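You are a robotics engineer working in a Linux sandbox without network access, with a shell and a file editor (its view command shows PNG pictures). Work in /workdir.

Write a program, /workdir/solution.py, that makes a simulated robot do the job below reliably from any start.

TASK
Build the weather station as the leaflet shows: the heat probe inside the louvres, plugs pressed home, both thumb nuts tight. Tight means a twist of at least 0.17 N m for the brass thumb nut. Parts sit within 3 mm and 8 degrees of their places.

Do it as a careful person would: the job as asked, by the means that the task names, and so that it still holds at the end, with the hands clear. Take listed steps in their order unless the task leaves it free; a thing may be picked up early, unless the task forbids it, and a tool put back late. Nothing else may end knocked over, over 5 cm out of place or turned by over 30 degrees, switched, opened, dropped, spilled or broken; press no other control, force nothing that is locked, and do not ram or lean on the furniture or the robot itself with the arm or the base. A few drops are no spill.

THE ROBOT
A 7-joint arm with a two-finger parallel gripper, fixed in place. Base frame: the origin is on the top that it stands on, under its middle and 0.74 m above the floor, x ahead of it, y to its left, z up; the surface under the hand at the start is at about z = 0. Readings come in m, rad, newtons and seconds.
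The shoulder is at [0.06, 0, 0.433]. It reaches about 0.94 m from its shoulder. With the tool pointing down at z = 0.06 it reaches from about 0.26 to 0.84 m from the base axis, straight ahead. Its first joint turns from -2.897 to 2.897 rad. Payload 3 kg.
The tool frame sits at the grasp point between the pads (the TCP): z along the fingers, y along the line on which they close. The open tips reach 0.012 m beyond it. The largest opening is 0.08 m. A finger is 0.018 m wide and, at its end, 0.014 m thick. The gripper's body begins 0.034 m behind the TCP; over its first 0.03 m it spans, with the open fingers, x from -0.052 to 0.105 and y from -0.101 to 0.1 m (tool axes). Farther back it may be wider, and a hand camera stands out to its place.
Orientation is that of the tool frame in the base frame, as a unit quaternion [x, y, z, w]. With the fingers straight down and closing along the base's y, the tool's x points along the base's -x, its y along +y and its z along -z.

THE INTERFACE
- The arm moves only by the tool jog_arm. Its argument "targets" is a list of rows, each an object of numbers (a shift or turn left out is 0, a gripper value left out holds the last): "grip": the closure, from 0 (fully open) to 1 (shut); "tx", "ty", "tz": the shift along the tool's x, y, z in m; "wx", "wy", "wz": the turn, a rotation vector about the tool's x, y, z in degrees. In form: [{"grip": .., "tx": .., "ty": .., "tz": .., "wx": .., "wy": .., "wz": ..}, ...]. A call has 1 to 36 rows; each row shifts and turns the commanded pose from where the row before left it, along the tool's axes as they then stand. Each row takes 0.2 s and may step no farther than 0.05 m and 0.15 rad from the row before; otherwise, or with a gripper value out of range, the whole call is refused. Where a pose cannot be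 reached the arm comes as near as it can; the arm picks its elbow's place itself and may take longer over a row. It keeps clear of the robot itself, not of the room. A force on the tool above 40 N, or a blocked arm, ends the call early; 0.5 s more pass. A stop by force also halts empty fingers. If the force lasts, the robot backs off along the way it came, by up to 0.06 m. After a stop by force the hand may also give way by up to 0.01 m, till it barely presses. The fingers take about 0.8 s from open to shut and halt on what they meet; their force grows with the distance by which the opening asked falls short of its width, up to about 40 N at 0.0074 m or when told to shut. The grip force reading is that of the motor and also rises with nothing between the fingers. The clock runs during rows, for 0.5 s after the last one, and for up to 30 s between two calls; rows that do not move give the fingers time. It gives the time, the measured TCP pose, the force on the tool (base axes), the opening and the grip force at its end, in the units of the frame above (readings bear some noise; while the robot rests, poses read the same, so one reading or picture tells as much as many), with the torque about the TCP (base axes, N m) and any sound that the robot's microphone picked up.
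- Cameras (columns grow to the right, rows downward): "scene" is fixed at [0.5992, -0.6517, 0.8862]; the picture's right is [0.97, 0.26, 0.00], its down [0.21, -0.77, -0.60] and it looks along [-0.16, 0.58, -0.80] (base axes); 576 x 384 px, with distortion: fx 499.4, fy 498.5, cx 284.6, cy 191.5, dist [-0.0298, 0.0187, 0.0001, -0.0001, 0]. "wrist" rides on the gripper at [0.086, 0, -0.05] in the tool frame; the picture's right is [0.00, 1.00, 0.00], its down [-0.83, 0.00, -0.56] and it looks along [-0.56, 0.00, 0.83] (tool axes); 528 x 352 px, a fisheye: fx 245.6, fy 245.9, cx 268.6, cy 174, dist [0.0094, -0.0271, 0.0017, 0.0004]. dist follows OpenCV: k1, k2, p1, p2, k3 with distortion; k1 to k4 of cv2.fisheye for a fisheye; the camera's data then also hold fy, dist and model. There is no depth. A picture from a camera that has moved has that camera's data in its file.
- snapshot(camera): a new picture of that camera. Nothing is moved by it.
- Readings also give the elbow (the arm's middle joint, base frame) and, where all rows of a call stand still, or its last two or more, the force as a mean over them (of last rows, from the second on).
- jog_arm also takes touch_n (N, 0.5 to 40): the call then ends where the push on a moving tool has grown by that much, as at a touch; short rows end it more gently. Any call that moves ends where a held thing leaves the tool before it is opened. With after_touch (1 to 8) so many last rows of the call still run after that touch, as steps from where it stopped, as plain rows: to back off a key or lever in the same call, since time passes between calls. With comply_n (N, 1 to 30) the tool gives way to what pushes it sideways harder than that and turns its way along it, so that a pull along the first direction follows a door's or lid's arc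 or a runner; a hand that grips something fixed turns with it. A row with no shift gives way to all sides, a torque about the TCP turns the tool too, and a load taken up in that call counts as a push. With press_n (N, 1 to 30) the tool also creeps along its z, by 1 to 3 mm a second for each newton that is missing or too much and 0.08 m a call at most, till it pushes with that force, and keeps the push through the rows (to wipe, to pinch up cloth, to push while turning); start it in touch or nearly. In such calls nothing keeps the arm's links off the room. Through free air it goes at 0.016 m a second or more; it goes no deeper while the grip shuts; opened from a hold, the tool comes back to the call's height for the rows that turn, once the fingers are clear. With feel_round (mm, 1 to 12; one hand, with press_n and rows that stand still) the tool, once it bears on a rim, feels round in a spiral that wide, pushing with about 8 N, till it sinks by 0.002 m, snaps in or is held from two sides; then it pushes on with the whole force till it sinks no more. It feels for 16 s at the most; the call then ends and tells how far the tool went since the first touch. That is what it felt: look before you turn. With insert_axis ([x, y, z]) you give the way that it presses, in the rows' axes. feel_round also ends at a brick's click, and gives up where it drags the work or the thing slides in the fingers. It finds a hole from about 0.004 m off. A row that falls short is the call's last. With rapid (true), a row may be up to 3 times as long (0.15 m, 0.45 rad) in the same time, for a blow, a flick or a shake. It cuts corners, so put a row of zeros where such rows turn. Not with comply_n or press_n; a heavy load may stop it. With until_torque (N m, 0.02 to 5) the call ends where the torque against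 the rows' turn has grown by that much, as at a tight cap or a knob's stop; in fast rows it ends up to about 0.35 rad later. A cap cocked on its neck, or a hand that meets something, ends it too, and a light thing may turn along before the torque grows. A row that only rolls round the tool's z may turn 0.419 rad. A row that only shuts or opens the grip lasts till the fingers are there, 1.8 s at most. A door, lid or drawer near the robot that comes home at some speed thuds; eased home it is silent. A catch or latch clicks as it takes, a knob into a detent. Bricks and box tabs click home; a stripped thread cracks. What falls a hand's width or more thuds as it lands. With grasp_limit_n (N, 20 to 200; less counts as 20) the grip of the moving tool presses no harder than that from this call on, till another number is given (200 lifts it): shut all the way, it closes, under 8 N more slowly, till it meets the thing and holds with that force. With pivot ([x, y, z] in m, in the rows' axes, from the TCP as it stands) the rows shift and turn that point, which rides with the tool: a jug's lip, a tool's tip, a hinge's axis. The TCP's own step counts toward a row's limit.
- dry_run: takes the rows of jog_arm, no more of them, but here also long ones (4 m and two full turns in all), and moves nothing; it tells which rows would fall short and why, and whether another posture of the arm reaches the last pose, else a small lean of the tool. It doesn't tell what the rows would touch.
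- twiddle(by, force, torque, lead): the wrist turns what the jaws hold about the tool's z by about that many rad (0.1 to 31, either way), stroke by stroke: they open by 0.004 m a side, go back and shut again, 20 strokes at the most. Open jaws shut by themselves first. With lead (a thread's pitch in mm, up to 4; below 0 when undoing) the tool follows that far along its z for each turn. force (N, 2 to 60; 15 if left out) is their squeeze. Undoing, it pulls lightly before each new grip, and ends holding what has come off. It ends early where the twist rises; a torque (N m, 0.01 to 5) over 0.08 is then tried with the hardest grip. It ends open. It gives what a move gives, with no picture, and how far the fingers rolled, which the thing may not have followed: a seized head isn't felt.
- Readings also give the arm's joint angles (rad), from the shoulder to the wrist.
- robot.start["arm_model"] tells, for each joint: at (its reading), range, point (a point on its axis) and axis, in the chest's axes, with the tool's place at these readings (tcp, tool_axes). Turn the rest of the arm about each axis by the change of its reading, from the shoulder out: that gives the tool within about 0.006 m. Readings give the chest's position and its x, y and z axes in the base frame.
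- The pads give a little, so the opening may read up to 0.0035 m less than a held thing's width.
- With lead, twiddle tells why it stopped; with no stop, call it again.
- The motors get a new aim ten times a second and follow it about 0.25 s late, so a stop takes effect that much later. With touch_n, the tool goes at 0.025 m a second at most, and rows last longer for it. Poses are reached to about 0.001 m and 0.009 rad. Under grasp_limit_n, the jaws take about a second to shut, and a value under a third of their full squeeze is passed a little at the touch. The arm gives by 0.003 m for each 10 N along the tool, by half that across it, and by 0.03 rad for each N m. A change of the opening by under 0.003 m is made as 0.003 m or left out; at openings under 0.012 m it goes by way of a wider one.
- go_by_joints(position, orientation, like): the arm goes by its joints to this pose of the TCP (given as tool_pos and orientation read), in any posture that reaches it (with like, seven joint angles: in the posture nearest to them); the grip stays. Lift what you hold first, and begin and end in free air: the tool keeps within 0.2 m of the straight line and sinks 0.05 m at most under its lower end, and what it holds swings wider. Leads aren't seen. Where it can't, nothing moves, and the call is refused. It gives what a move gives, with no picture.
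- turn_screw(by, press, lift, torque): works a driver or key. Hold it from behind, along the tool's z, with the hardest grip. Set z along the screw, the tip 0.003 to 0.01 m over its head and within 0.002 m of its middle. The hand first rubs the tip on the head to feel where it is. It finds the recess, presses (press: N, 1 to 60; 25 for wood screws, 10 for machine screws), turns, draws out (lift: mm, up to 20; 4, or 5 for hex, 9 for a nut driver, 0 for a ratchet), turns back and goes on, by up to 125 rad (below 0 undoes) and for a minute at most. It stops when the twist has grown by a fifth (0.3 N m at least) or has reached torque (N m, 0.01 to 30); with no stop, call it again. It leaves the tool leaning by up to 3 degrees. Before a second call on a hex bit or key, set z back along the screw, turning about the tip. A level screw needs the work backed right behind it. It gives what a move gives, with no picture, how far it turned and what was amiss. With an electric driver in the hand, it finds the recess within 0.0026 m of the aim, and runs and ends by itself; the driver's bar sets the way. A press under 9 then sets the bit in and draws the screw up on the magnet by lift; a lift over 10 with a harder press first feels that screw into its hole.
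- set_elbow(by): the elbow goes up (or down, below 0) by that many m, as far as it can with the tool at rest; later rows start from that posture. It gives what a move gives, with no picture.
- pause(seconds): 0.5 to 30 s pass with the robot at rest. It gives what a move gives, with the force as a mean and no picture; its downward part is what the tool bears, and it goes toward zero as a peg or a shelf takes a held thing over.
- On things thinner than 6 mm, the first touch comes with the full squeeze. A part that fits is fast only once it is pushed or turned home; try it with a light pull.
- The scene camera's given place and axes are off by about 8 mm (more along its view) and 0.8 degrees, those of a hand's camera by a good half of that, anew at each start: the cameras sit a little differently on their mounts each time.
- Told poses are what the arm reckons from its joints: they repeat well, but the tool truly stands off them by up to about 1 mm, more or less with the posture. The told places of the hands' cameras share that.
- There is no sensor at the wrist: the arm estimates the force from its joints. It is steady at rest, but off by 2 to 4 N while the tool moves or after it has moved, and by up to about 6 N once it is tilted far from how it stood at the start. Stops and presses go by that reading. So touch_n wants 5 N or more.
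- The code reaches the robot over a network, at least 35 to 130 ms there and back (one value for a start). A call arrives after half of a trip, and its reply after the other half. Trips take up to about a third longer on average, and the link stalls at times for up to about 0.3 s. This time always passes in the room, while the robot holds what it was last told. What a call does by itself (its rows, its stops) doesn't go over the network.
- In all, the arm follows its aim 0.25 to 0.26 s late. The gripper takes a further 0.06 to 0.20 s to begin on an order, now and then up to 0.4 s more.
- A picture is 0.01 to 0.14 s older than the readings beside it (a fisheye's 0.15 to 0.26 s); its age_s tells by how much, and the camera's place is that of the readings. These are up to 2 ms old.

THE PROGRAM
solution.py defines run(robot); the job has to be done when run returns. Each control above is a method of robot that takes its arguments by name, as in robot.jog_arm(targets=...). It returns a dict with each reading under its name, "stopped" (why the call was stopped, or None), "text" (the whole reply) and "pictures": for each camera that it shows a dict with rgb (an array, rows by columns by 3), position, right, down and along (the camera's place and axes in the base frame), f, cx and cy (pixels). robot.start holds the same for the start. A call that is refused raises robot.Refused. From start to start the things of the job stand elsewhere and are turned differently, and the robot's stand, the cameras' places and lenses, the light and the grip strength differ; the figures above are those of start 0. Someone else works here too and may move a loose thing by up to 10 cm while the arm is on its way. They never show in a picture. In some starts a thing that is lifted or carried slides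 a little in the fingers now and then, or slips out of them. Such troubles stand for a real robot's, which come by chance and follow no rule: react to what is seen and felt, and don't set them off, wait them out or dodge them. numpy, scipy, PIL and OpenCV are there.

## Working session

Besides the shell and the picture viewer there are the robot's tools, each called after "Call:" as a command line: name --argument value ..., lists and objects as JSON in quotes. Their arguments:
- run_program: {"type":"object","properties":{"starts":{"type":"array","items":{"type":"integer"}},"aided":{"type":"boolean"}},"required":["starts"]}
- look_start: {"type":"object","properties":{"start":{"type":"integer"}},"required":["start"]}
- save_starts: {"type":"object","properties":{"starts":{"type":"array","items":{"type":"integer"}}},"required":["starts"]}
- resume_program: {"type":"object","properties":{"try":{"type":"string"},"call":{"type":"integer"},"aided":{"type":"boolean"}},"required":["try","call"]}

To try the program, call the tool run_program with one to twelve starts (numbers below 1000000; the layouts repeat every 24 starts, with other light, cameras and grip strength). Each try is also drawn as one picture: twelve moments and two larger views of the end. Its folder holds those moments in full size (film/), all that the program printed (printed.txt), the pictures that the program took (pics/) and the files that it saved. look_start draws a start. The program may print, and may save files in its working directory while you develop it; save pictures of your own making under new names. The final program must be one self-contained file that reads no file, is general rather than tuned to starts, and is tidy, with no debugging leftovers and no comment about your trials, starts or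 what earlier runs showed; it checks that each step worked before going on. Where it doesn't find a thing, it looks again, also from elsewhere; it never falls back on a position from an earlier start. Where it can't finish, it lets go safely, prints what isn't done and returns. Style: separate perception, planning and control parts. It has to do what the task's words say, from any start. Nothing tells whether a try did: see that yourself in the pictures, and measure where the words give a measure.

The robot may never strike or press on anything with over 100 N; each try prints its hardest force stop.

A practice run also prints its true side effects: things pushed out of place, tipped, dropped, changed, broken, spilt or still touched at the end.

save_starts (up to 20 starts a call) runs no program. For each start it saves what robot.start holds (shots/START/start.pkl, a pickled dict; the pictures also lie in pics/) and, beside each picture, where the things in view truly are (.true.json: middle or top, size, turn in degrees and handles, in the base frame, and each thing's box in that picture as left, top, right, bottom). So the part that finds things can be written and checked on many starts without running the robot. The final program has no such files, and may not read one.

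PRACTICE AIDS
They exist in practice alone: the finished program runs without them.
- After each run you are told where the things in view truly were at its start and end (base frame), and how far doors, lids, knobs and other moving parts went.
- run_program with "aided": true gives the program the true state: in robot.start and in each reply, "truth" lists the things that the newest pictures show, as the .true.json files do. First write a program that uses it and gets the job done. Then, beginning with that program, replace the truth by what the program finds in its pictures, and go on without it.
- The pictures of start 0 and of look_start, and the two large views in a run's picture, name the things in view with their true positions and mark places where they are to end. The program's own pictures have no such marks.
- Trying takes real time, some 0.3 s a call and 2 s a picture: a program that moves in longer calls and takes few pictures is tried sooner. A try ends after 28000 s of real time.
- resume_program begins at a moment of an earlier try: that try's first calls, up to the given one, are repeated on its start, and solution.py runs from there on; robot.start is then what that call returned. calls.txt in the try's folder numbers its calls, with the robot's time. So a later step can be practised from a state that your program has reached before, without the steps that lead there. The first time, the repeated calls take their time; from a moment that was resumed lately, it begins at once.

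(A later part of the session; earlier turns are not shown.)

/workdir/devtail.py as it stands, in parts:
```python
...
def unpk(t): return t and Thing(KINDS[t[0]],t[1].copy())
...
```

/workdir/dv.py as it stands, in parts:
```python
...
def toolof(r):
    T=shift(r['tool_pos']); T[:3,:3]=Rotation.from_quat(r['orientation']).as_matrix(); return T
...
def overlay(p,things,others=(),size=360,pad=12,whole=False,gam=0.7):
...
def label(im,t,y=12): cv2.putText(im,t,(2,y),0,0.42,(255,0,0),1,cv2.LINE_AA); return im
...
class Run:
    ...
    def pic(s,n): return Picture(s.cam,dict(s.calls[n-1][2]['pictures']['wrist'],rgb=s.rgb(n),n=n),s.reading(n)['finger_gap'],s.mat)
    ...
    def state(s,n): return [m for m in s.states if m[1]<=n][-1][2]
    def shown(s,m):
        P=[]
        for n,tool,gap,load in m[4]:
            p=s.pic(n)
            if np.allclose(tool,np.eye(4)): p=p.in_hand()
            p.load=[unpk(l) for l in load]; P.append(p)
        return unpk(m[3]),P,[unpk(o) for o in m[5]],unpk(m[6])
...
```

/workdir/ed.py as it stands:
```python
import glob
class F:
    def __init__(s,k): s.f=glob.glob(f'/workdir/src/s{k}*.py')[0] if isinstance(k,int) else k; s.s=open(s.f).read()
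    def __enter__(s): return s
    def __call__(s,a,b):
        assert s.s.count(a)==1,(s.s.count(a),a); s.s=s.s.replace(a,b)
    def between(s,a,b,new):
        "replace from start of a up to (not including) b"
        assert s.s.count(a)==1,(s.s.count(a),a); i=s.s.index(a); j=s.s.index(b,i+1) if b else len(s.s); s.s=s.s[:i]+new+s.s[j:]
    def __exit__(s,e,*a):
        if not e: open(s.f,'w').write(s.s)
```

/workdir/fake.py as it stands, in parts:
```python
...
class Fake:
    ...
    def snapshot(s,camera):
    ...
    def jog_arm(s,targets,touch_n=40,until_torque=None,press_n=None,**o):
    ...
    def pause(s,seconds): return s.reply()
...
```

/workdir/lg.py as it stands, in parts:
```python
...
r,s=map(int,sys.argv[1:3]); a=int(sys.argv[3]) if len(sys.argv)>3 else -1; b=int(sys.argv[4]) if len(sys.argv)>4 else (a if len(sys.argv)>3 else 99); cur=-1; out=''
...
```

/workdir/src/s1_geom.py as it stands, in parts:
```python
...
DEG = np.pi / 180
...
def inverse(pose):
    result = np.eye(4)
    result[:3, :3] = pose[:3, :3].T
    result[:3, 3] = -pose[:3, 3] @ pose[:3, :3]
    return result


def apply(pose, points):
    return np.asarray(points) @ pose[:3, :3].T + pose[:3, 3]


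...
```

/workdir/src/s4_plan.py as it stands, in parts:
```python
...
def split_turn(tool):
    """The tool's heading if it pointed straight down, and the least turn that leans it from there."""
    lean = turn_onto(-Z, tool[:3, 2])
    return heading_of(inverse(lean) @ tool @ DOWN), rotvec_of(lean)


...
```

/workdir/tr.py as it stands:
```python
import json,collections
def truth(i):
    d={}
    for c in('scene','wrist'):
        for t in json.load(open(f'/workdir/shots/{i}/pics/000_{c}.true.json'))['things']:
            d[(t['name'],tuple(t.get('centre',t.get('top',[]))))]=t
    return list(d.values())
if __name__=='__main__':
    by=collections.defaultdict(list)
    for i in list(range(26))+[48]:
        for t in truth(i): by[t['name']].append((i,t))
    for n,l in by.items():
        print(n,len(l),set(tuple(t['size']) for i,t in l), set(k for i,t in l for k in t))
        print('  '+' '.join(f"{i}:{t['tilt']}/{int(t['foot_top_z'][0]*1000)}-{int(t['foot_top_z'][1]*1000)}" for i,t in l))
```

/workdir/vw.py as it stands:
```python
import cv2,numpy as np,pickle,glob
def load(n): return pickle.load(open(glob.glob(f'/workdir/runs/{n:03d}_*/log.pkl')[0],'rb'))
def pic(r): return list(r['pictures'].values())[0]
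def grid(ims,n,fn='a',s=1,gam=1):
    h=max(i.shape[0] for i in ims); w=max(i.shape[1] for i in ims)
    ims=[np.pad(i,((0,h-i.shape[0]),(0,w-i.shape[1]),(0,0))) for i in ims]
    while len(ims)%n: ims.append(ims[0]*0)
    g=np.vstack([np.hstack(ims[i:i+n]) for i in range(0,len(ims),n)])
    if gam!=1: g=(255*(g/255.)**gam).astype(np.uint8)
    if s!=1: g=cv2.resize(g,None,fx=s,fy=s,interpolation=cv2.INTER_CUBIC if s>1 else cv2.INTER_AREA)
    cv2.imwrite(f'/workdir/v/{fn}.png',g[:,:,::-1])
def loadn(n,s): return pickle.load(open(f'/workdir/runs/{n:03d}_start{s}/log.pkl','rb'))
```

```bash
cd /workdir && f(){ sed -E 's/; (shut|stroke) \[[^]]*\] F \[[^]]*\] M \S+ gap [0-9.]+//g; s/; head -4[12]\S+;/;/g;s/; head -4[12]\S+;/;/g; s/ T d=\[[^]]*\] tilt \S+;/;/g'; }; python lg.py 15 2 11 | tail -c 900; B=1 python lg.py 15 2 13 17; echo; python lg.py 15 7 11 12 | f | cut -c1-1700;  B=1 python lg.py 15 7 13 17
```

```text
-1.8] F [0 -1.5 .3] M .01 gap 23.70; stroke [-.6 .8 -2.3] F [-1.8 -1.8 9.2] M .09 gap 23.70; head -41.69; shut [.2 -.2 -2.7] F [.5 -2.3 -.2] M .14 gap 23.70; stroke [.2 -.2 -2.9] F [-.6 -1.6 7.6] M .01 gap 23.70; head -41.95; shut [.6 .4 -2.4] F [.4 -.7 -1] M .03 gap 23.90; stroke [.6 -.2 -2.9] F [.7 -3.7 6.5] M .13 gap 23.90; head -41.80; base .44 [.1 .2 .1 0]; nut 24 .58 T d=[-.2 .1 .4] tilt .9/0; shut [-.1 -.4 -4] F [-.7 -1.3 0] M .11 gap 24.20; stroke [0 .1 -4.2] F [-1.8 -2 7.7] M .06 gap 23.90; head -42.31; shut [-.1 -.1 -2.9] F [1.7 -1.2 -.9] M .08 gap 24.20; stroke [.1 0 -3.5] F [-1 -3 7.6] M .13 gap 24.20; head -41.59; shut [.4 .2 -3.4] F [1 -2.8 0] M .13 gap 23.90; stroke [.8 .3 -4.1] F [1.1 -1.5 .4] M .14 gap 23.70 ['stopped in row 3: the torque grew by the amount asked']; head 28.27; rel; base .43 [.2 .1 -.2 .1]; 745 after [.66 .7] [0 .2 -.2 .3 1 0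] T d=[.1 -.1 -.3] tilt .1/0

810 1225s ===== 13 solar panel; plan 5 cost 1.28 w 52 open 64 head 90 pitch 30 at [0 0 41] hover(-.8,.3) 15.5/1 creep(-.6,.9) 11.5/1! creep(-.2,.9) 11.4/3! creep(-.4,1) 11.4/2! s 11.4/2 s 11.3/4 s 11.2/7 s 11.1/9 s 11.1/14 s 11.1/17 s 11.1/19 s 11/22 s 11.1/25 s 11/27 ease 11.1/16 hover(-.7,-.1) 16.4/-1 creep(-.1,.6) 11.4/1! creep(-.6,.3) 11.3/2! creep(-0,.6) 11.2/1! feel(-3.3,4.5) -.7/7 s -.9/6 s -1/9 s -1.1/12 s -1.2/15 s -1.1/17 s -1.5/19 snap ease -1.5/9; 868 after [.75 .85] [-.5 .5 -1.6 -.7 -.6 -.4]
868 1304s ===== 14 stub aerial; plan 636 cost .76 w 8 open 20 head -0 pitch 20 at [0 0 52] hover(-.3,0) 13.8/0 creep(-.4,-.3) 1/6! s .9/4 s .7/7 s .6/10 s .5/12 s .4/14 s .2/16 s -.1/20 snap ease -.1/9; 904 after [.2 .56] [.8 -.8 .3 -1 .2 0]
904 1354s ===== 15 cross arm; plan 22 cost .30 w 14 open 26 head -0 pitch -0 at [0 0 39]; 923 host .58 [1.5 -2.4 -.5 .1 -.2 1.3]; 925 host .56 [.6 -.4 .4 .3 -1.3 .4] hover(.3,.3) 16.2/-1 creep(.5,.2) 2/7 s 1.7/12 s 1.6/14 s 1.5/16 s .6/17 snap ease .6/9; 937 after [.58 .57] [.2 .6 .7 1 .2 .1] T d=[.6 -.8 -.4] tilt .1/0
937 1396s ===== 16 wind vane; plan 116 cost .40 w 16 open 28 head -30 pitch 10 at [0 0 22]; 956 host .64 [-.3 -.5 -.2 0 .1 .6]; 958 host .67 [-.1 -.6 -1 -.2 .3 .5] hover(.9,-0) 14.6/0 creep(.4,-.4) 11.9/-0! creep(.7,-.2) 11.8/0! creep(.8,-.1) 11.8/1! s 11.8/3 s 11.8/6 s 11.7/8 s 11.7/13 s 11.7/15 s 11.7/17 s 11.3/20 s 10.6/19 s 9.2/19 s 3.2/16 s 2.7/11 s 2.6/11 s 2.2/14 s 1.6/16 s .9/19 s -.6/18 s -2.1/17 ease -2.1/8 pull -2/5 pull -2/3 pull -1.9/0; 989 after [.58 .82] [-.1 0 -1.2 0 .3 -.7] T d=[.7 -.1 1] tilt .1/0
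989 1466s ===== 17 cup wheel; plan 286 cost .57 w 16 open 28 head -0 pitch 10 at [0 0 26]; 1008 host .59 [.1 .6 -1.9 .6 .6 0]; 1010 host .60 [.1 .5 -3 .2 1.2 -.1] hover(-.3,.3) 14.8/0 creep(.1,-.4) -.4/4! creep(0,-.3) -.4/4 s -.4/7 s -.5/9 s -.5/12 s -.7/15 s -.8/17 s -.9/22 s -1/25 s -1.1/28 ease -1.1/11 pull -1.1/8 pull -1/6 pull -1/3; 1031 after [.61 .55] [-.7 .9 -2 .6 .6 4.7] T d=[-1.6 -.6 2.4] tilt .1/0; END real 2860 cpu 176


400 628s ===== 11 thumb nut; plan 1120 cost 1.16 w 25 open 37 head 30 pitch 0 at [0 0 16]; 404 AB 1.10 [.1 1.3 .8 1.5 -.4 0]; C 1.22; shut 23.80; held .62 [.5 0 .2 .2 -.8 0]; base .57 [.7 .8 .1 -.2]; held .66 [0 0 0 .3 .8 0]; base .61 [.2 .1 -.3 0]; held .64 [0 0 0 -.1 -.1 0] hover(-.2,.5) 16.3/-0 M .00 gap 23.80 stops so far: 1, the hardest at 40 N creep(-.3,.6) 5.1/1 M .10 gap 23.80 stops so far: 1, the hardest at 40 N,! creep(-.3,.7) 5.1/2 M .11 gap 23.80 stops so far: 1, the hardest at 40 N,! creep(-.2,.6) 5/1 M .14 gap 23.80 stops so far: 1, the hardest at 40 N,!; base .49 [.4 .3 -.9 .1]; nut 0 6.42 T d=[1.5 .4 .1] tilt .4/0 ['stops so far: 1, the hardest at 40 N'] ['stops so far: 1, the hardest at 40 N']; head -41.76 ['stops so far: 1, the hardest at 40 N'] ['stops so far: 1, the hardest at 40 N']; head -41.92 ['stops so far: 1, the hardest at 40 N'] ['stops so far: 1, the hardest at 40 N']; base .48 [-.3 0 -.1 .2]; nut 3 5.78 T d=[1.1 .5 .4] tilt .2/0 ['stops so far: 1, the hardest at 40 N'] ['stops so far: 1, the hardest at 40 N']; head -42.11 ['stops so far: 1, the hardest at 40 N'] ['stops so far: 1, the hardest at 40 N']; head -42.03 ['stops so far: 1, the hardest at 40 N'] ['stops so far: 1, the hardest at 40 N']; base .49 [-.1 -.2 0 .1]; nut 6 5.07 T d=[.7 .3 .6] tilt .4/0 ['stops so far: 1, the hardest at 40 N'] ['stops so far: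 1, the hardest at 40 N']; head -41.76 ['stops so far: 1, the hardest at 40 N'] ['stops so far: 1, the hardest at 40 N']; head -42.17 ['stops so far: 1, the hardest at 40 N'] ['stops so far: 1, the hardest at 40 N']; base .57 [-.3 0 .1 0]; nut 9 4.34 T d=[.6 .4 -.1] tilt .4/0 ['stops so far: 1, the hardest at 40 N'] ['stops so far: 1, 
679 1045s ===== 12 thumb nut; plan 672 cost 1.62 w 25 open 37 head 30 pitch 0 at [0 0 16]; 683 AB 1.18 [.3 .9 1.2 -.1 -.6 0]; C 1.26; shut 24.10; held .65 [.1 0 -.1 .1 -.3 0]; base .57 [-.3 -.3 .5 -.1]; held .70 [.2 0 -.1 .2 .8 0]; base .53 [.1 0 -.1 0]; held .68 [.1 0 -.1 0 -.1 0] hover(-.8,.2) 16.1/-1 M -.16 gap 24.10 stops so far: 1, the hardest at 40 N creep(-.4,.4) 5.7/2 M -.10 gap 24.10 stops so far: 1, the hardest at 40 N,! creep(-.4,.4) 5.7/2 M -.12 gap 24.10 stops so far: 1, the hardest at 40 N,! creep(-.4,.5) 5.7/2 M -.12 gap 24.10 stops so far: 1, the hardest at 40 N,!; base .43 [-.2 .7 -.4 0]; nut 0 6.44; twiddle [-.6 -.6 3] F [0 -.7 -1.2] M -.05 gap 38.10 ['stops so far: 1, the hardest at 40 N', 'fingers rolled: 1.396', 'strokes: 2']; head -38.35; base .35 [-.4 .4 .1 .1]; nut 1 6.13; twiddle [-.7 -.8 1.8] F [-.4 .4 .6] M -.13 gap 38.40 ['stops so far: 1, the hardest at 40 N', 'fingers rolled: 1.396', 'strokes: 2']; head -38.40; base .42 [.6 -.3 -.3 0]; nut 2 6.13; twiddle [-.7 -.8 3.4] F [-.7 1.2 .1] M -.13 gap 38.10 ['stops so far: 1, the hardest at 40 N', 'fingers rolled: 1.396', 'strokes: 2']; head -38.14; base .38 [-.3 .3 -.3 -.1]; nut 3 6.10; twiddle [2.1 -9.6 2.2] F [8.6 -3.1 -1.2] M -.14 gap 36.50 ['stops so far: 1, the hardest at 40 N', 'fingers rolled: 1.501', 'strokes: 3', 'stopped: the twist at the wrist rose to the torque asked for']; head -91.27; released ['stops so far: 1, the hardest at 40 N']; base lost [.29 -.11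]; base .56 [-5.7 -.6 0 -3.7]; 746 after [.41 .56] [.4 .2 .3 -8.3 .5 0] T d=[.6 -1.4 -6.1] tilt .1/0

746 1162s ===== 13 solar panel; plan 5 cost 1.09 w 52 open 64 head 90 pitch 30 at [0 0 41]; held .69 [1.3 .1 1 -.3 -.2 -1.3]; held .79 [.1 0 .6 0 .9 .3]; held .81 [-.1 0 .2 0 .4 0] hover(-3.9,.1) 45/6 stops so far: 4, the hardest at 53 N, stopped in row 4: the force on the tool passed its limit at 53 N (the readings are from after the stop) creep(-4.3,-.2) 44.8/5 stops so far: 4, the hardest at 53 N,! creep(-4.3,-.4) 44.8/6 stops so far: 4, the hardest at 53 N,! creep(-4.4,0) 44.8/5 stops so far: 4, the hardest at 53 N,! s 44.9/7 stops so far: 4, the hardest at 53 N s 44.6/10 stops so far: 4, the hardest at 53 N s 44.5/14 stops so far: 4, the hardest at 53 N s 44.4/16 stops so far: 4, the hardest at 53 N s 44.3/19 stops so far: 4, the hardest at 53 N s 44.2/22 stops so far: 4, the hardest at 53 N s 44/25 stops so far: 4, the hardest at 53 N s 43.8/28 stops so far: 4, the hardest at 53 N ease 44.5/16 stops so far: 4, the hardest at 53 N; held .81 [-.1 0 0 .1 .1 0] hover(-6.2,-1.4) 44.9/6 stops so far: 7, the hardest at 54 N, stopped in row 4: the force on the tool passed its limit at 52 N (the readings are from after the stop) creep(-6.6,-2) 44.8/9 stops so far: 7, the hardest at 54 N,! feel(2.2,4.5) -1.7/6 s -1.5/1 stops so far: 7, the hardest at 54 N s -1.7/7 stops so far: 7, the hardest at 54 N s -1.7/11 stops so far: 7, the hardest at 54 N s -1.8/14 stops so far: 7, the hardest at 54 N s -1.8/16 stops so far: 7, the hardest at 54 N s -1.9/19 stops so far: 7, the hardest at 54 N s -1.9/22 stops so far: 7, the hardest at 54 N s -1.9/25 stops so far: 7, the hardest at 54 N s -2/28 stops so far: 7, the hardest at 54 N ease -1.8/13 stops so far: 7, the hardest at 54 N pull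 -1.8/10 stops so far: 7, the hardest at 54 N pull -1.7/7 stops so far: 7, the hardest at 54 N pull -1.8/5 stops so far: 7, the hardest at 54 N; 807 after [.08 .6] [-.8 -.1 -2 1.5 -2.1 -2.8]
807 1250s ===== 14 stub aerial; plan 615 cost .77 w 8 open 20 head -0 pitch 20 at [0 0 52]; find .66 stub aerial .67; 817 SETBACK it is not where it was
817 1272s ===== 14 stub aerial; plan 600 cost .77 w 8 open 20 head -0 pitch 20 at [0 0 52]; held .56 [.6 0 .3 0 0 0]; held .54 [.5 -.1 0 .3 .2 .1]; held .54 [.4 -.1 -.1 .1 -.1 .1] hover(-0,-1.5) 58.9/8 stops so far: 10, the hardest at 54 N, stopped in row 4: the force on the tool passed its limit at 53 N (the readings are from after the stop) creep(.1,-1.5) 59/7 stops so far: 10, the hardest at 54 N,! s 59/9 stops so far: 10, the hardest at 54 N s 58.9/12 stops so far: 10, the hardest at 54 N s 58.9/14 stops so far: 10, the hardest at 54 N s 58.8/20 stops so far: 10, the hardest at 54 N s 58.8/24 stops so far: 10, the hardest at 54 N s 58.6/26 stops so far: 10, the hardest at 54 N s 58.6/30 stops so far: 10, the hardest at 54 N ease 58.9/12 stops so far: 10, the hardest at 54 N; held .47 [0 0 -.1 .1 -.2 0] hover(2.2,-1.3) 58.9/9 stops so far: 13, the hardest at 54 N, stopped in row 4: the force on the tool passed its limit at 46 N (the readings are from after the stop) creep(2.4,-1.7) 59/8 stops so far: 13, the hardest at 54 N,! feel(3.5,-2.1) 58.6/9 s 58.6/10 stops so far: 13, the hardest at 54 N s 58.6/13 stops so far: 13, the hardest at 54 N s 58.5/16 stops so far: 13, the hardest at 54 N s 58.4/22 stops so far: 13, the hardest at 54 N s 58.3/25 stops so far: 13, the hardest at 54 N s 58.3/28 stops so far: 13, the hardest at 54 N ease 58.5/13 stops so far: 13, the hardest at 54 N; held .47 [.2 0 0 .1 -.1 0] hover(4.9,-2.6) 58.2/9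 stops so far: 16, the hardest at 54 N, stopped in row 4: the force on the tool passed its limit at 48 N (the readings are from after the stop) creep(4.9,-2.6) 58.3/9 stops so far: 16, the hardest at 54 N,! feel(9.8,-3.1) 56.4/9 s 56.4/6 stops so far: 16, the hardest at 54 N s 56.3/9 stops so far: 16, the hardest at 54 N s 56.2/12 stops so far: 16, the hardest at 54 N s 56.1/18 stops so far: 16, the hardest at 54 N s 56/21 stops so far: 16, the hardest at 54 N s 55.9/24 stops so far: 16, the hardest at 54 N s 55.9/27 stops so far: 16, the hardest at 54 N s 55.8/30 stops so far: 16, the hardest at 54 N ease 56.2/13 stops so far: 16, the hardest at 54 N; 883 after [-.01 .58] [-.1 -.1 .1 1.2 .4 0]
883 1375s ===== 15 cross arm; plan 20 cost .54 w 14 open 26 head -0 pitch 10 at [0 0 39]; held .44 [-.1 -.2 0 .4 .3 .3]; 902 host .37 [0 -.7 2.5 .2 -.8 .2]; held .42 [.5 .2 .1 -.9 .7 -.2]; 904 host .43 [-.2 -.6 1.1 -.9 -.3 .1]; held .42 [.2 .2 0 -.5 .1 0] hover(-1,.5) 15.9/1 stops so far: 16, the hardest at 54 N creep(-.6,.2) 11.5/0 stops so far: 16, the hardest at 54 N,! creep(-.6,.1) 11.4/1 stops so far: 16, the hardest at 54 N,! creep(-.5,.1) 11.4/1 stops so far: 16, the hardest at 54 N,! s 11.4/4 stops so far: 16, the hardest at 54 N s 11.4/7 stops so far: 16, the hardest at 54 N s 11.4/10 stops so far: 16, the hardest at 54 N s 11.4/16 stops so far: 16, the hardest at 54 N s 11.4/18 stops so far: 16, the hardest at 54 N s 11.4/21 stops so far: 16, the hardest at 54 N s 11.3/24 stops so far: 16, the hardest at 54 N s 11.4/27 stops so far: 16, the hardest at 54 N s 11.3/32 stops so far: 16, the hardest at 54 N ease 11.3/14 stops so far: 16, the hardest at 54 N; 922 host .52 [-.5 -.7 .4 -.3 -.5 .2]; held .53 [.6 -.2 .1 1.1 .7 .1] hover(.1,-.4) 15.5/-0 stops so far: 16, the hardest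 at 54 N creep(-.2,-.4) 11.6/1 stops so far: 16, the hardest at 54 N,! creep(-.2,-.4) 11.7/-0 stops so far: 16, the hardest at 54 N,! creep(.1,-.4) 11.6/0 stops so far: 16, the hardest at 54 N,! feel(2.7,.6) -.2/7 s -.3/3 stops so far: 16, the hardest at 54 N s -.4/6 stops so far: 16, the hardest at 54 N s -.5/13 stops so far: 16, the hardest at 54 N s -.5/16 stops so far: 16, the hardest at 54 N s -.6/19 stops so far: 16, the hardest at 54 N s -.6/22 stops so far: 16, the hardest at 54 N s -1.4/24 snap, stops so far: 16, the hardest at 54 N ease -1.4/11 stops so far: 16, the hardest at 54 N; 940 after [.46 .38] [-.6 -.6 .3 .3 -.6 .2] T d=[-3.2 3 0] tilt .2/0
940 1448s ===== 16 wind vane; plan 110 cost .29 w 16 open 28 head -0 pitch 0 at [0 0 22]; held .48 [-1 0 -.2 1.1 .3 -.2]; 959 host .50 [-.5 -.9 1 -.3 .1 .3]; held .49 [-.1 0 0 0 -.5 -.1]; 961 host .55 [.3 -.8 -.1 -.3 -.7 .2]; held .50 [0 0 0 .1 -.1 0] hover(-.4,-.3) 15/-1 stops so far: 16, the hardest at 54 N creep(.5,.3) 9.9/1 stops so far: 16, the hardest at 54 N,! creep(.6,.4) 9.9/2 stops so far: 16, the hardest at 54 N,! creep(.7,.4) 9.9/1 stops so far: 16, the hardest at 54 N,! s 9.8/3 stops so far: 16, the hardest at 54 N s 9.8/6 stops so far: 16, the hardest at 54 N s 9.7/10 stops so far: 16, the hardest at 54 N s 9.7/13 stops so far: 16, the hardest at 54 N s 9.5/16 stops so far: 16, the hardest at 54 N s 9.5/18 stops so far: 16, the hardest at 54 N s 9.4/21 stops so far: 16, the hardest at 54 N s 9.3/22 stops so far: 16, the hardest at 54 N s 8.4/23 stops so far: 16, the hardest at 54 N s 7.5/26 stops so far: 16, the hardest at 54 N s 7.4/29 stops so far: 16, the hardest at 54 N ease 7.6/13 stops so far: 16, the hardest at 54 N; 981 host .66 [-.4 -.9 -1 -.3 1.1 .1]; held .51 [-.6 0 -1.3 -1 -1.9 .1] hover(-.3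,.3) 15.3/-0 stops so far: 16, the hardest at 54 N creep(-.3,.2) 11.3/1 stops so far: 16, the hardest at 54 N,! creep(-0,.3) 11.3/0 stops so far: 16, the hardest at 54 N,! creep(.1,.4) 11.3/1 stops so far: 16, the hardest at 54 N,! feel(4.1,.4) -.9/8 s -.9/3 stops so far: 16, the hardest at 54 N s -.9/6 stops so far: 16, the hardest at 54 N s -1/11 stops so far: 16, the hardest at 54 N s -1/14 stops so far: 16, the hardest at 54 N s -1.1/17 stops so far: 16, the hardest at 54 N s -1.1/20 stops so far: 16, the hardest at 54 N s -1.1/22 stops so far: 16, the hardest at 54 N s -1.1/25 stops so far: 16, the hardest at 54 N s -1.1/28 stops so far: 16, the hardest at 54 N ease -1/15 stops so far: 16, the hardest at 54 N pull -1/12 stops so far: 16, the hardest at 54 N pull -.9/9 stops so far: 16, the hardest at 54 N pull -.9/6 stops so far: 16, the hardest at 54 N; 1005 after [.68 .67] [-2 .5 -1.5 -.4 -1.4 0] T d=[-2.3 2.6 2.9] tilt .2/0
1005 1542s ===== 17 cup wheel; plan 203 cost 1.07 w 16 open 28 head 15 pitch 10 at [0 0 32]; held .73 [.5 -.3 .2 .2 -.2 -.1]; 1025 host .56 [1.1 -.3 -.9 .2 -.4 .2]; held .67 [-.1 .1 .1 -.4 .1 -.4]; 1027 host .54 [.3 -.5 -.4 .2 -.1 .1]; held .65 [.1 0 0 0 0 .1] hover(-.1,-.3) 15.5/0 stops so far: 16, the hardest at 54 N creep(-0,.4) -1.1/1 stops so far: 16, the hardest at 54 N s -1.3/3 stops so far: 16, the hardest at 54 N s -1.4/7 stops so far: 16, the hardest at 54 N s -1.4/9 stops so far: 16, the hardest at 54 N s -1.4/15 stops so far: 16, the hardest at 54 N s -1.4/18 stops so far: 16, the hardest at 54 N s -1.8/20 stops so far: 16, the hardest at 54 N s -1.9/24 stops so far: 16, the hardest at 54 N s -2/27 stops so far: 16, the hardest at 54 N ease -1.9/12 stops so far: 16, the hardest at 54 N pull -1.9/10 stops so far: 16, the hardest at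 54 N pull -1.6/4 stops so far: 16, the hardest at 54 N pull -1.6/4 stops so far: 16, the hardest at 54 N; 1047 after [.63 .49] [.2 .2 -1 .9 -.5 .6] T d=[-4.7 -13.2 1.4] tilt .2/0; END real 3658 cpu 192
```

```bash
cd /workdir
python - <<'E'
from ed import F
with F('/workdir/devtail.py') as r: r("(time_s|tool_pos|","(stops so far|time_s|tool_pos|")
with F('/workdir/lg.py') as r: r("for x,y in (","for x,y in ((r\" ?\\[?'?stops so far: \\d+, the hardest at \\d+ N'?\\]?,?\",''),")
E
python - <<'E'
from dv import *
R=Run(15,7)
for i,c in enumerate(R.calls):
    if 'passed its limit' in str(c[2].get('stopped')) and i<780 or i in(838,839): print(i+1,c[2].get('stopped','') and c[2]['stopped'][:70],c[2].get('ft_force'),c[2].get('joint angles'),{k:v for k,v in c[1].items() if k!='targets'})
ims=[]
for n in (765,836):
    m=[m for m in R.shows if m[2]=='host' and m[1]>=n][0]; t,P,o,also=R.shown(m); print(m[1]); ims.append(overlay(P[-1],[also,t],o,size=1,whole=True))
grid(ims,2)
E
grep -h "base" runs/015_start7/log.txt | awk '$1>740 && $1<900' | cut -c1-60; ls runs/015_start7/film
```

```text
52 stopped in row 3: the force on the tool passed its limit at 40 N (the  [-1.2, 0.2, -0.3] [-0.159, 0.621, 0.11, 2.487, 1.625, 0.096, 0.4] {'touch_n': 10}
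769 stopped in row 5: the force on the tool passed its limit at 47 N (the  [3.1, 0.3, 4.9] [0.183, 0.658, -0.271, 2.077, -0.243, 0.834, -0.607] {}
770 stopped in row 5: the force on the tool passed its limit at 50 N (the  [1.9, -0.6, 4.3] [0.171, 0.665, -0.258, 2.063, -0.236, 0.857, -0.625] {}
771 stopped in row 4: the force on the tool passed its limit at 53 N (the  [3.5, 0.0, 6.5] [0.166, 0.667, -0.251, 2.059, -0.232, 0.864, -0.63] {}
839 stopped in row 4: the force on the tool passed its limit at 45 N (the  [-0.8, 0.2, 4.5] [0.059, 0.485, -0.218, 2.278, 0.473, 0.738, 0.272] {}
840 stopped in row 4: the force on the tool passed its limit at 48 N (the  [-0.5, 1.5, 5.2] [0.066, 0.489, -0.225, 2.271, 0.459, 0.745, 0.291] {}
766
836
746 1162s base lost [0.29 -0.11]
746 1162s base 0.56 [-5.7 -0.6 -0. -0. 0. -3.7]
766 1190s base lost [0.08 -0.48]
766 1190s base 0.21 [-0.6 -11. 0.2 0. -0. 18.1]
768 1192s base lost [0.08 -0.46]
768 1192s base 0.19 [-0.7 -11. 0.2 -0. 0. 18.1]
785 1214s base lost [0.06 -0.42]
785 1214s base 0.16 [8.2 6.8 -0. 0. -0. 7.3]
807 1250s base lost [0.13 -0.69]
807 1250s base 0.21 [10.6 -2.6 -0.4 0. 0. 7.2]
836 1302s base lost [0.04 -0.43]
836 1302s base 0.18 [15.6 -3.8 0.4 0. 0. 11.4]
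838 1304s base lost [0.02 -0.43]
838 1304s base 0.15 [15.2 -2.9 0.7 0.1 -0. 10.9]
852 1322s base lost [0.06 -0.43]
852 1322s base 0.24 [13.5 -1.4 -0.1 0. 0. 14.1]
866 1343s base lost [0.03 -0.45]
866 1343s base 0.23 [13.9 -1.6 0.7 0. -0. 14.9]
883 1375s base lost [0.04 -0.44]
883 1375s base 0.15 [-7.3 -5.5 -0.2 -0. 0. 13.4]
00_0s.png
01_42s.png
02_125s.png
03_183s.png
04_257s.png
05_359s.png
06_564s.png
07_775s.png
08_956s.png
09_1118s.png
10_1378s.png
11_1608s.png
```

View /workdir/v/a.png

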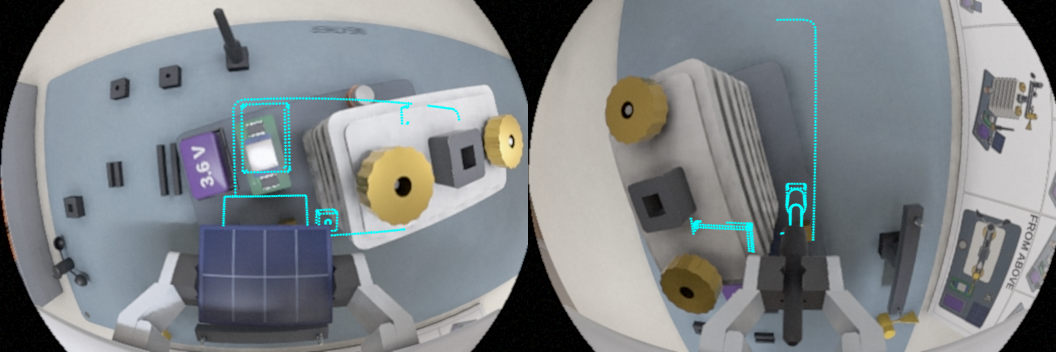

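```bash
cd /workdir && python - <<'E'
from dv import *
R=Run(15,7); S=R.state(746); b=unpk(S['base'])
sh=[n for n in R.shots if 745<=n<=765]; print(sh)
grid([label(overlay(R.pic(n),[b],[],size=1,whole=True),str(n)) for n in sh[:6]],3,s=0.7)
for n in range(743,766):
    c=R.calls[n-1]
    if c[0]!='snapshot': print(n,len(c[1].get('targets',[])),np.int32(apply(inverse(b.pose),c[2]['tool_pos'])*1000),round(split_turn(inverse(b.pose)@toolof(c[2]))[0]/DEG),c[2]['finger_gap'],c[2]['ft_force'])
E
B=1 python lg.py 15 7 0 4
```

```text
[746, 749, 751, 756, 762, 764]
743 0 [ 44  -9 130] -88 0.0365 [4.4, -9.4, -0.4]
744 1 [ 41  -9 130] -87 0.0311 [-1.4, -5.0, 1.7]
745 12 [ 38  -8 131] -87 0.0322 [-3.1, 2.8, 1.0]
747 15 [367 -25  73] -21 0.0636 [0.2, -0.1, 0.7]
748 3 [366 -22  75] -21 0.0636 [-1.2, 0.4, 1.1]
750 8 [314  28  80] -21 0.0636 [-0.4, 1.1, 1.2]
752 2 [314  28  75] -21 0.0636 [0.7, 0.0, 0.9]
753 2 [314  28  76] -21 0.0636 [-0.5, 1.3, 3.1]
754 2 [314  27  76] -22 0.0636 [0.1, 1.8, -0.8]
755 10 [296  36  40] -22 0.0636 [-0.6, 0.4, 3.2]
757 2 [296  36  40] -22 0.0636 [-0.5, 0.4, 3.2]
758 2 [297  35  41] -21 0.0636 [0.0, 0.1, 1.2]
759 2 [296  35  40] -22 0.0636 [0.2, 0.3, 1.2]
760 1 [296  35  40] -22 0.0515 [0.0, 0.2, 0.5]
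761 8 [297  36  75] -22 0.0515 [-0.1, 0.6, 0.5]
763 19 [ 93  90 112] 89 0.0515 [0.4, -1.5, -1.4]
765 7 [120  39 112] 88 0.0515 [3.2, 4.7, -1.1]

25 42s ===== 0 smoke sniffer; plan 180 cost 1.65 w 19 open 31 head -75 pitch 10 at [0 0 17]; held .50 [-.1 -.1 -.1 -1.5 .1 -.2]; held .62 [0 0 0 -.4 0 -.1]; held .63 [.1 0 0 -.3 0 0] hover(-.3,-.2) 13.2/0 creep(.5,.5) 8.7/-0 stopped in row 3: the force on the tool passed its limit at 40 N (the readings are from after the stop) creep(.4,.5) 8.3/4! creep(.4,.5) 7.4/1! s 6.9/1 s 6.4/1 s 5.7/4 s 5.6/6 s 2.5/4 s .6/3 s -.3/3 s -.5/5 s -.8/8 s -1/11 s -2.1/12 snap, ease -2/6; 69 after [.54 .58] [.4 .1 1.1 0 .8 0] T d=[-.5 -2.3 -.9] tilt .0/0
69 132s ===== 1 heat probe; plan 280 cost 2.02 w 14 open 26 head 90 pitch 40 at [0 0 35]; held .70 [1.2 0 .5 -.3 .4 -.3]; held .75 [-.3 -.1 .3 .1 .4 .1]; held .77 [-.3 0 .2 0 .2 0] hover(-0,.1) 12.6/-2 creep(.8,.1) .2/3 s -0/6 s -.2/10 s -.3/14 s -.9/14 snap, ease -.9/6; 102 after [.65 .57] [.3 -.2 -1.3 -.6 1.3 0] T d=[-.6 .5 -.7] tilt .2/0
102 186s ===== 2 logger board; plan 21 cost .83 w 52 open 64 head -0 pitch 10 at [0 0 20]; held .51 [.9 0 1.1 -.1 2.2 0]; held .57 [.4 0 0 .1 -2.7 .3]; held .55 [.1 0 -.1 .3 -.3 .4] hover(-.6,-.1) 11.3/-0 creep(-1.2,-.1) 5.8/1! creep(-.9,0) 1.2/1! creep(-.8,0) .9/5 s .7/8 s .7/11 s .6/14 s .1/20 snap, ease .1/8; 137 after [.63 .39] [-.6 0 1.7 .3 -.1 .6] T d=[1.2 -.9 -1.1] tilt .2/0
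137 234s ===== 3 cell pack; plan 3 cost 2.68 w 44 open 56 head -0 pitch 40 at [7 0 20]; held .66 [.9 0 .7 -.3 2.2 .1]; held .73 [-.3 0 .2 -.2 5.1 -.3]; held .73 [-.3 0 .1 .3 2.4 .3] hover(.4,.1) 9.8/1 creep(1.9,.6) 5.9/4! creep(1.9,.5) 5.9/4! creep(1.9,.4) 5.9/3! s 5.8/5 s 5.7/8 s 5.7/11 s 5.6/14 s 5.5/19 s 5.5/22 s 5.6/25 s 5.6/28 ease 5.8/12; held .69 [-.1 .1 -.1 .5 1.1 -.2] hover(.4,.5) 9.9/-0 creep(-1.1,-.3) .7/3! creep(-.9,-.2) .3/8 s .2/9 s -.4/12 s -.9/14 s -1.7/14 s -1.9/17 s -2/21 s -2.1/26 ease -1.8/11 pull -1.7/8 pull -1.6/4 pull -.9/1; 195 after [.57 .66] [.3 -.3 0 1.3 1.7 .5] T d=[1.4 .1 -.4] tilt .1/0
195 308s ===== 4 radio module; plan 6 cost 1.72 w 18 open 30 head -0 pitch 10 at [0 0 20]; held .59 [1.1 -.2 .7 .2 .8 .6]; 214 host .68 [.1 0 .3 .2 -.3 .2]; held .66 [-.1 .1 .2 .2 1.2 .2]; 216 host .61 [0 .2 .5 .4 -.6 .2]; held .61 [-.1 0 .4 -.1 1.6 0] hover(-.4,.5) 9.5/-0 creep(-1,.1) 3/-1! creep(-1,.2) 2.9/10! s 2.9/4 s 2.9/6 s 2.8/9 s 2.5/13 s 2/15 s 1.7/16 s -1.3/12 snap, ease -1.2/6; 232 after [.65 -.06] [.2 -.1 .8 -.1 1.7 1] T d=[1.3 -1.2 -1.2] tilt .1/2
```

View /workdir/v/a.png

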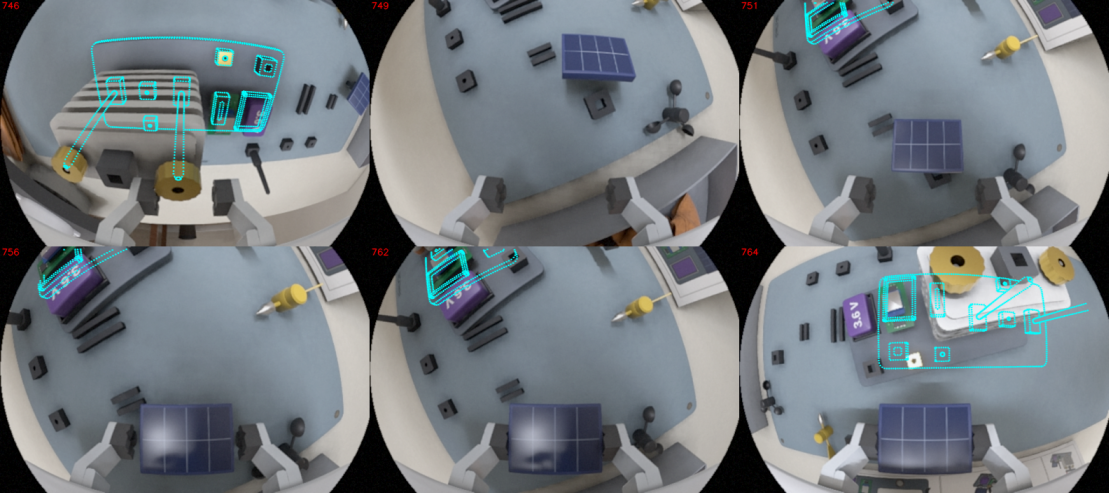

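```bash
cd /workdir
python - <<'E'
from dv import *
R=Run(15,2)
for n in range(738,745):
    c=R.calls[n-1]; print(n,c[0],len(c[1].get('targets',[])),c[1].get('targets',[0])[0],c[2].get('stopped'))
print(R.calls[741][2]['text'])
E
grep -c "left the tool" runs/012*/log.txt
cat > solution.py <<'E'
import numpy as np, re
from scipy.spatial.transform import Rotation as R
def run(robot):
    out=[]
    def j(rows,tag,**k):
        r=robot.jog_arm(targets=rows,**k); M=[r['moment'][2]]+[robot.pause(seconds=.5)['moment'][2] for _ in range(3)]; m=R.from_quat(r['orientation']).as_matrix()
        out.append(f"{tag} {np.degrees(np.arctan2(-m[1,0],-m[0,0])):.1f} M {np.round(M,2).tolist()} Fz {r['ft_force'][2]} {(r['stopped'] or '')[:30]} {re.findall('heard.*',r['text']) or ''}")
    def pic():
        t=robot.snapshot(camera='wrist')['truth']; out.append('   '+str([(u['name'][-4:],u['yaw']) for u in t if u['name'][-4:] in(' nut','roof') and u['centre'][2]>.1]))
    j([{}],'start'); pic(); j([{'tz':.003}],'press')
    for i in range(14):
        j([{'wz':3}],i)
        if i%2: pic()
    j([{'grip':.58}],'open'); j([{'tz':-.003}]+[{'wz':-21}]*2,'back'); j([{'grip':1}],'shut'); j([{'tz':.006}],'press'); pic()
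    for i in range(5): j([{'wz':2*i+1}],i); pic()
    j([{'grip':.58}],'open'); pic()
    open('log.txt','w').write('\n'.join(out))
E
```

```text
738 jog_arm 2 {'tx': -0.000139, 'ty': 0.000224, 'tz': -3.6e-05, 'wx': -0.025958, 'wy': -0.254884, 'wz': 0.081705} None
739 jog_arm 2 {'tx': -0.000214, 'ty': 0.000158, 'tz': -3.4e-05, 'wx': -0.014635, 'wy': 0.362028, 'wz': 0.081705} None
740 jog_arm 2 {'tx': -0.000214, 'ty': 0.000158, 'tz': -3.4e-05, 'wx': -0.014635, 'wy': 0.362028, 'wz': 0.081705} None
741 jog_arm 1 {'grip': 1.0} None
742 jog_arm 8 {'wz': 10.5} stopped in row 3: the torque grew by the amount asked; the commanded pose is now the measured one
743 jog_arm 1 {'grip': 0.6} None
744 jog_arm 12 {'tx': -1.5e-05, 'ty': -1.3e-05, 'tz': -0.0045} None
time_s: 1107.9
tool_pos: [0.3987, 0.2854, 0.133]
orientation: [-0.24, 0.971, -0.001, 0.002]
ft_force: [1.1, -1.5, 0.4]
moment: [0.18, 0.05, 0.14]
finger_gap: 0.0237
gripper_force: 31.9
joint angles: [0.717, 0.372, -0.014, 2.553, 0.005, 0.213, 0.215]
elbow: [0.205, 0.1249, 0.697]
joints allow a turn about the tool's z of: [2.618, -4.712]
chest position: [-0.0001, -0.0001, 0.4332]
chest axes: [[1.0, 0.0, 0.0], [0.0, 1.0, 0.0], [0.0, 0.0, 1.0]]
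stopped in row 3: the torque grew by the amount asked; the commanded pose is now the measured one
runs/012_start0/log.txt:0
runs/012_start1/log.txt:0
runs/012_start2/log.txt:0
runs/012_start4/log.txt:0
runs/012_start5/log.txt:0
runs/012_start7/log.txt:0
```

```bash
cd /workdir && cat solution.py | tail -80 && wc -l src/*.py
```

```text
import numpy as np, re
from scipy.spatial.transform import Rotation as R
def run(robot):
    out=[]
    def j(rows,tag,**k):
        r=robot.jog_arm(targets=rows,**k); M=[r['moment'][2]]+[robot.pause(seconds=.5)['moment'][2] for _ in range(3)]; m=R.from_quat(r['orientation']).as_matrix()
        out.append(f"{tag} {np.degrees(np.arctan2(-m[1,0],-m[0,0])):.1f} M {np.round(M,2).tolist()} Fz {r['ft_force'][2]} {(r['stopped'] or '')[:30]} {re.findall('heard.*',r['text']) or ''}")
    def pic():
        t=robot.snapshot(camera='wrist')['truth']; out.append('   '+str([(u['name'][-4:],u['yaw']) for u in t if u['name'][-4:] in(' nut','roof') and u['centre'][2]>.1]))
    j([{}],'start'); pic(); j([{'tz':.003}],'press')
    for i in range(14):
        j([{'wz':3}],i)
        if i%2: pic()
    j([{'grip':.58}],'open'); j([{'tz':-.003}]+[{'wz':-21}]*2,'back'); j([{'grip':1}],'shut'); j([{'tz':.006}],'press'); pic()
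    for i in range(5): j([{'wz':2*i+1}],i); pic()
    j([{'grip':.58}],'open'); pic()
    open('log.txt','w').write('\n'.join(out))
  285 src/s1_geom.py
  243 src/s2_models.py
  593 src/s3_vision.py
  286 src/s4_plan.py
   90 src/s5_control.py
  254 src/s6_job.py
 1751 total
```

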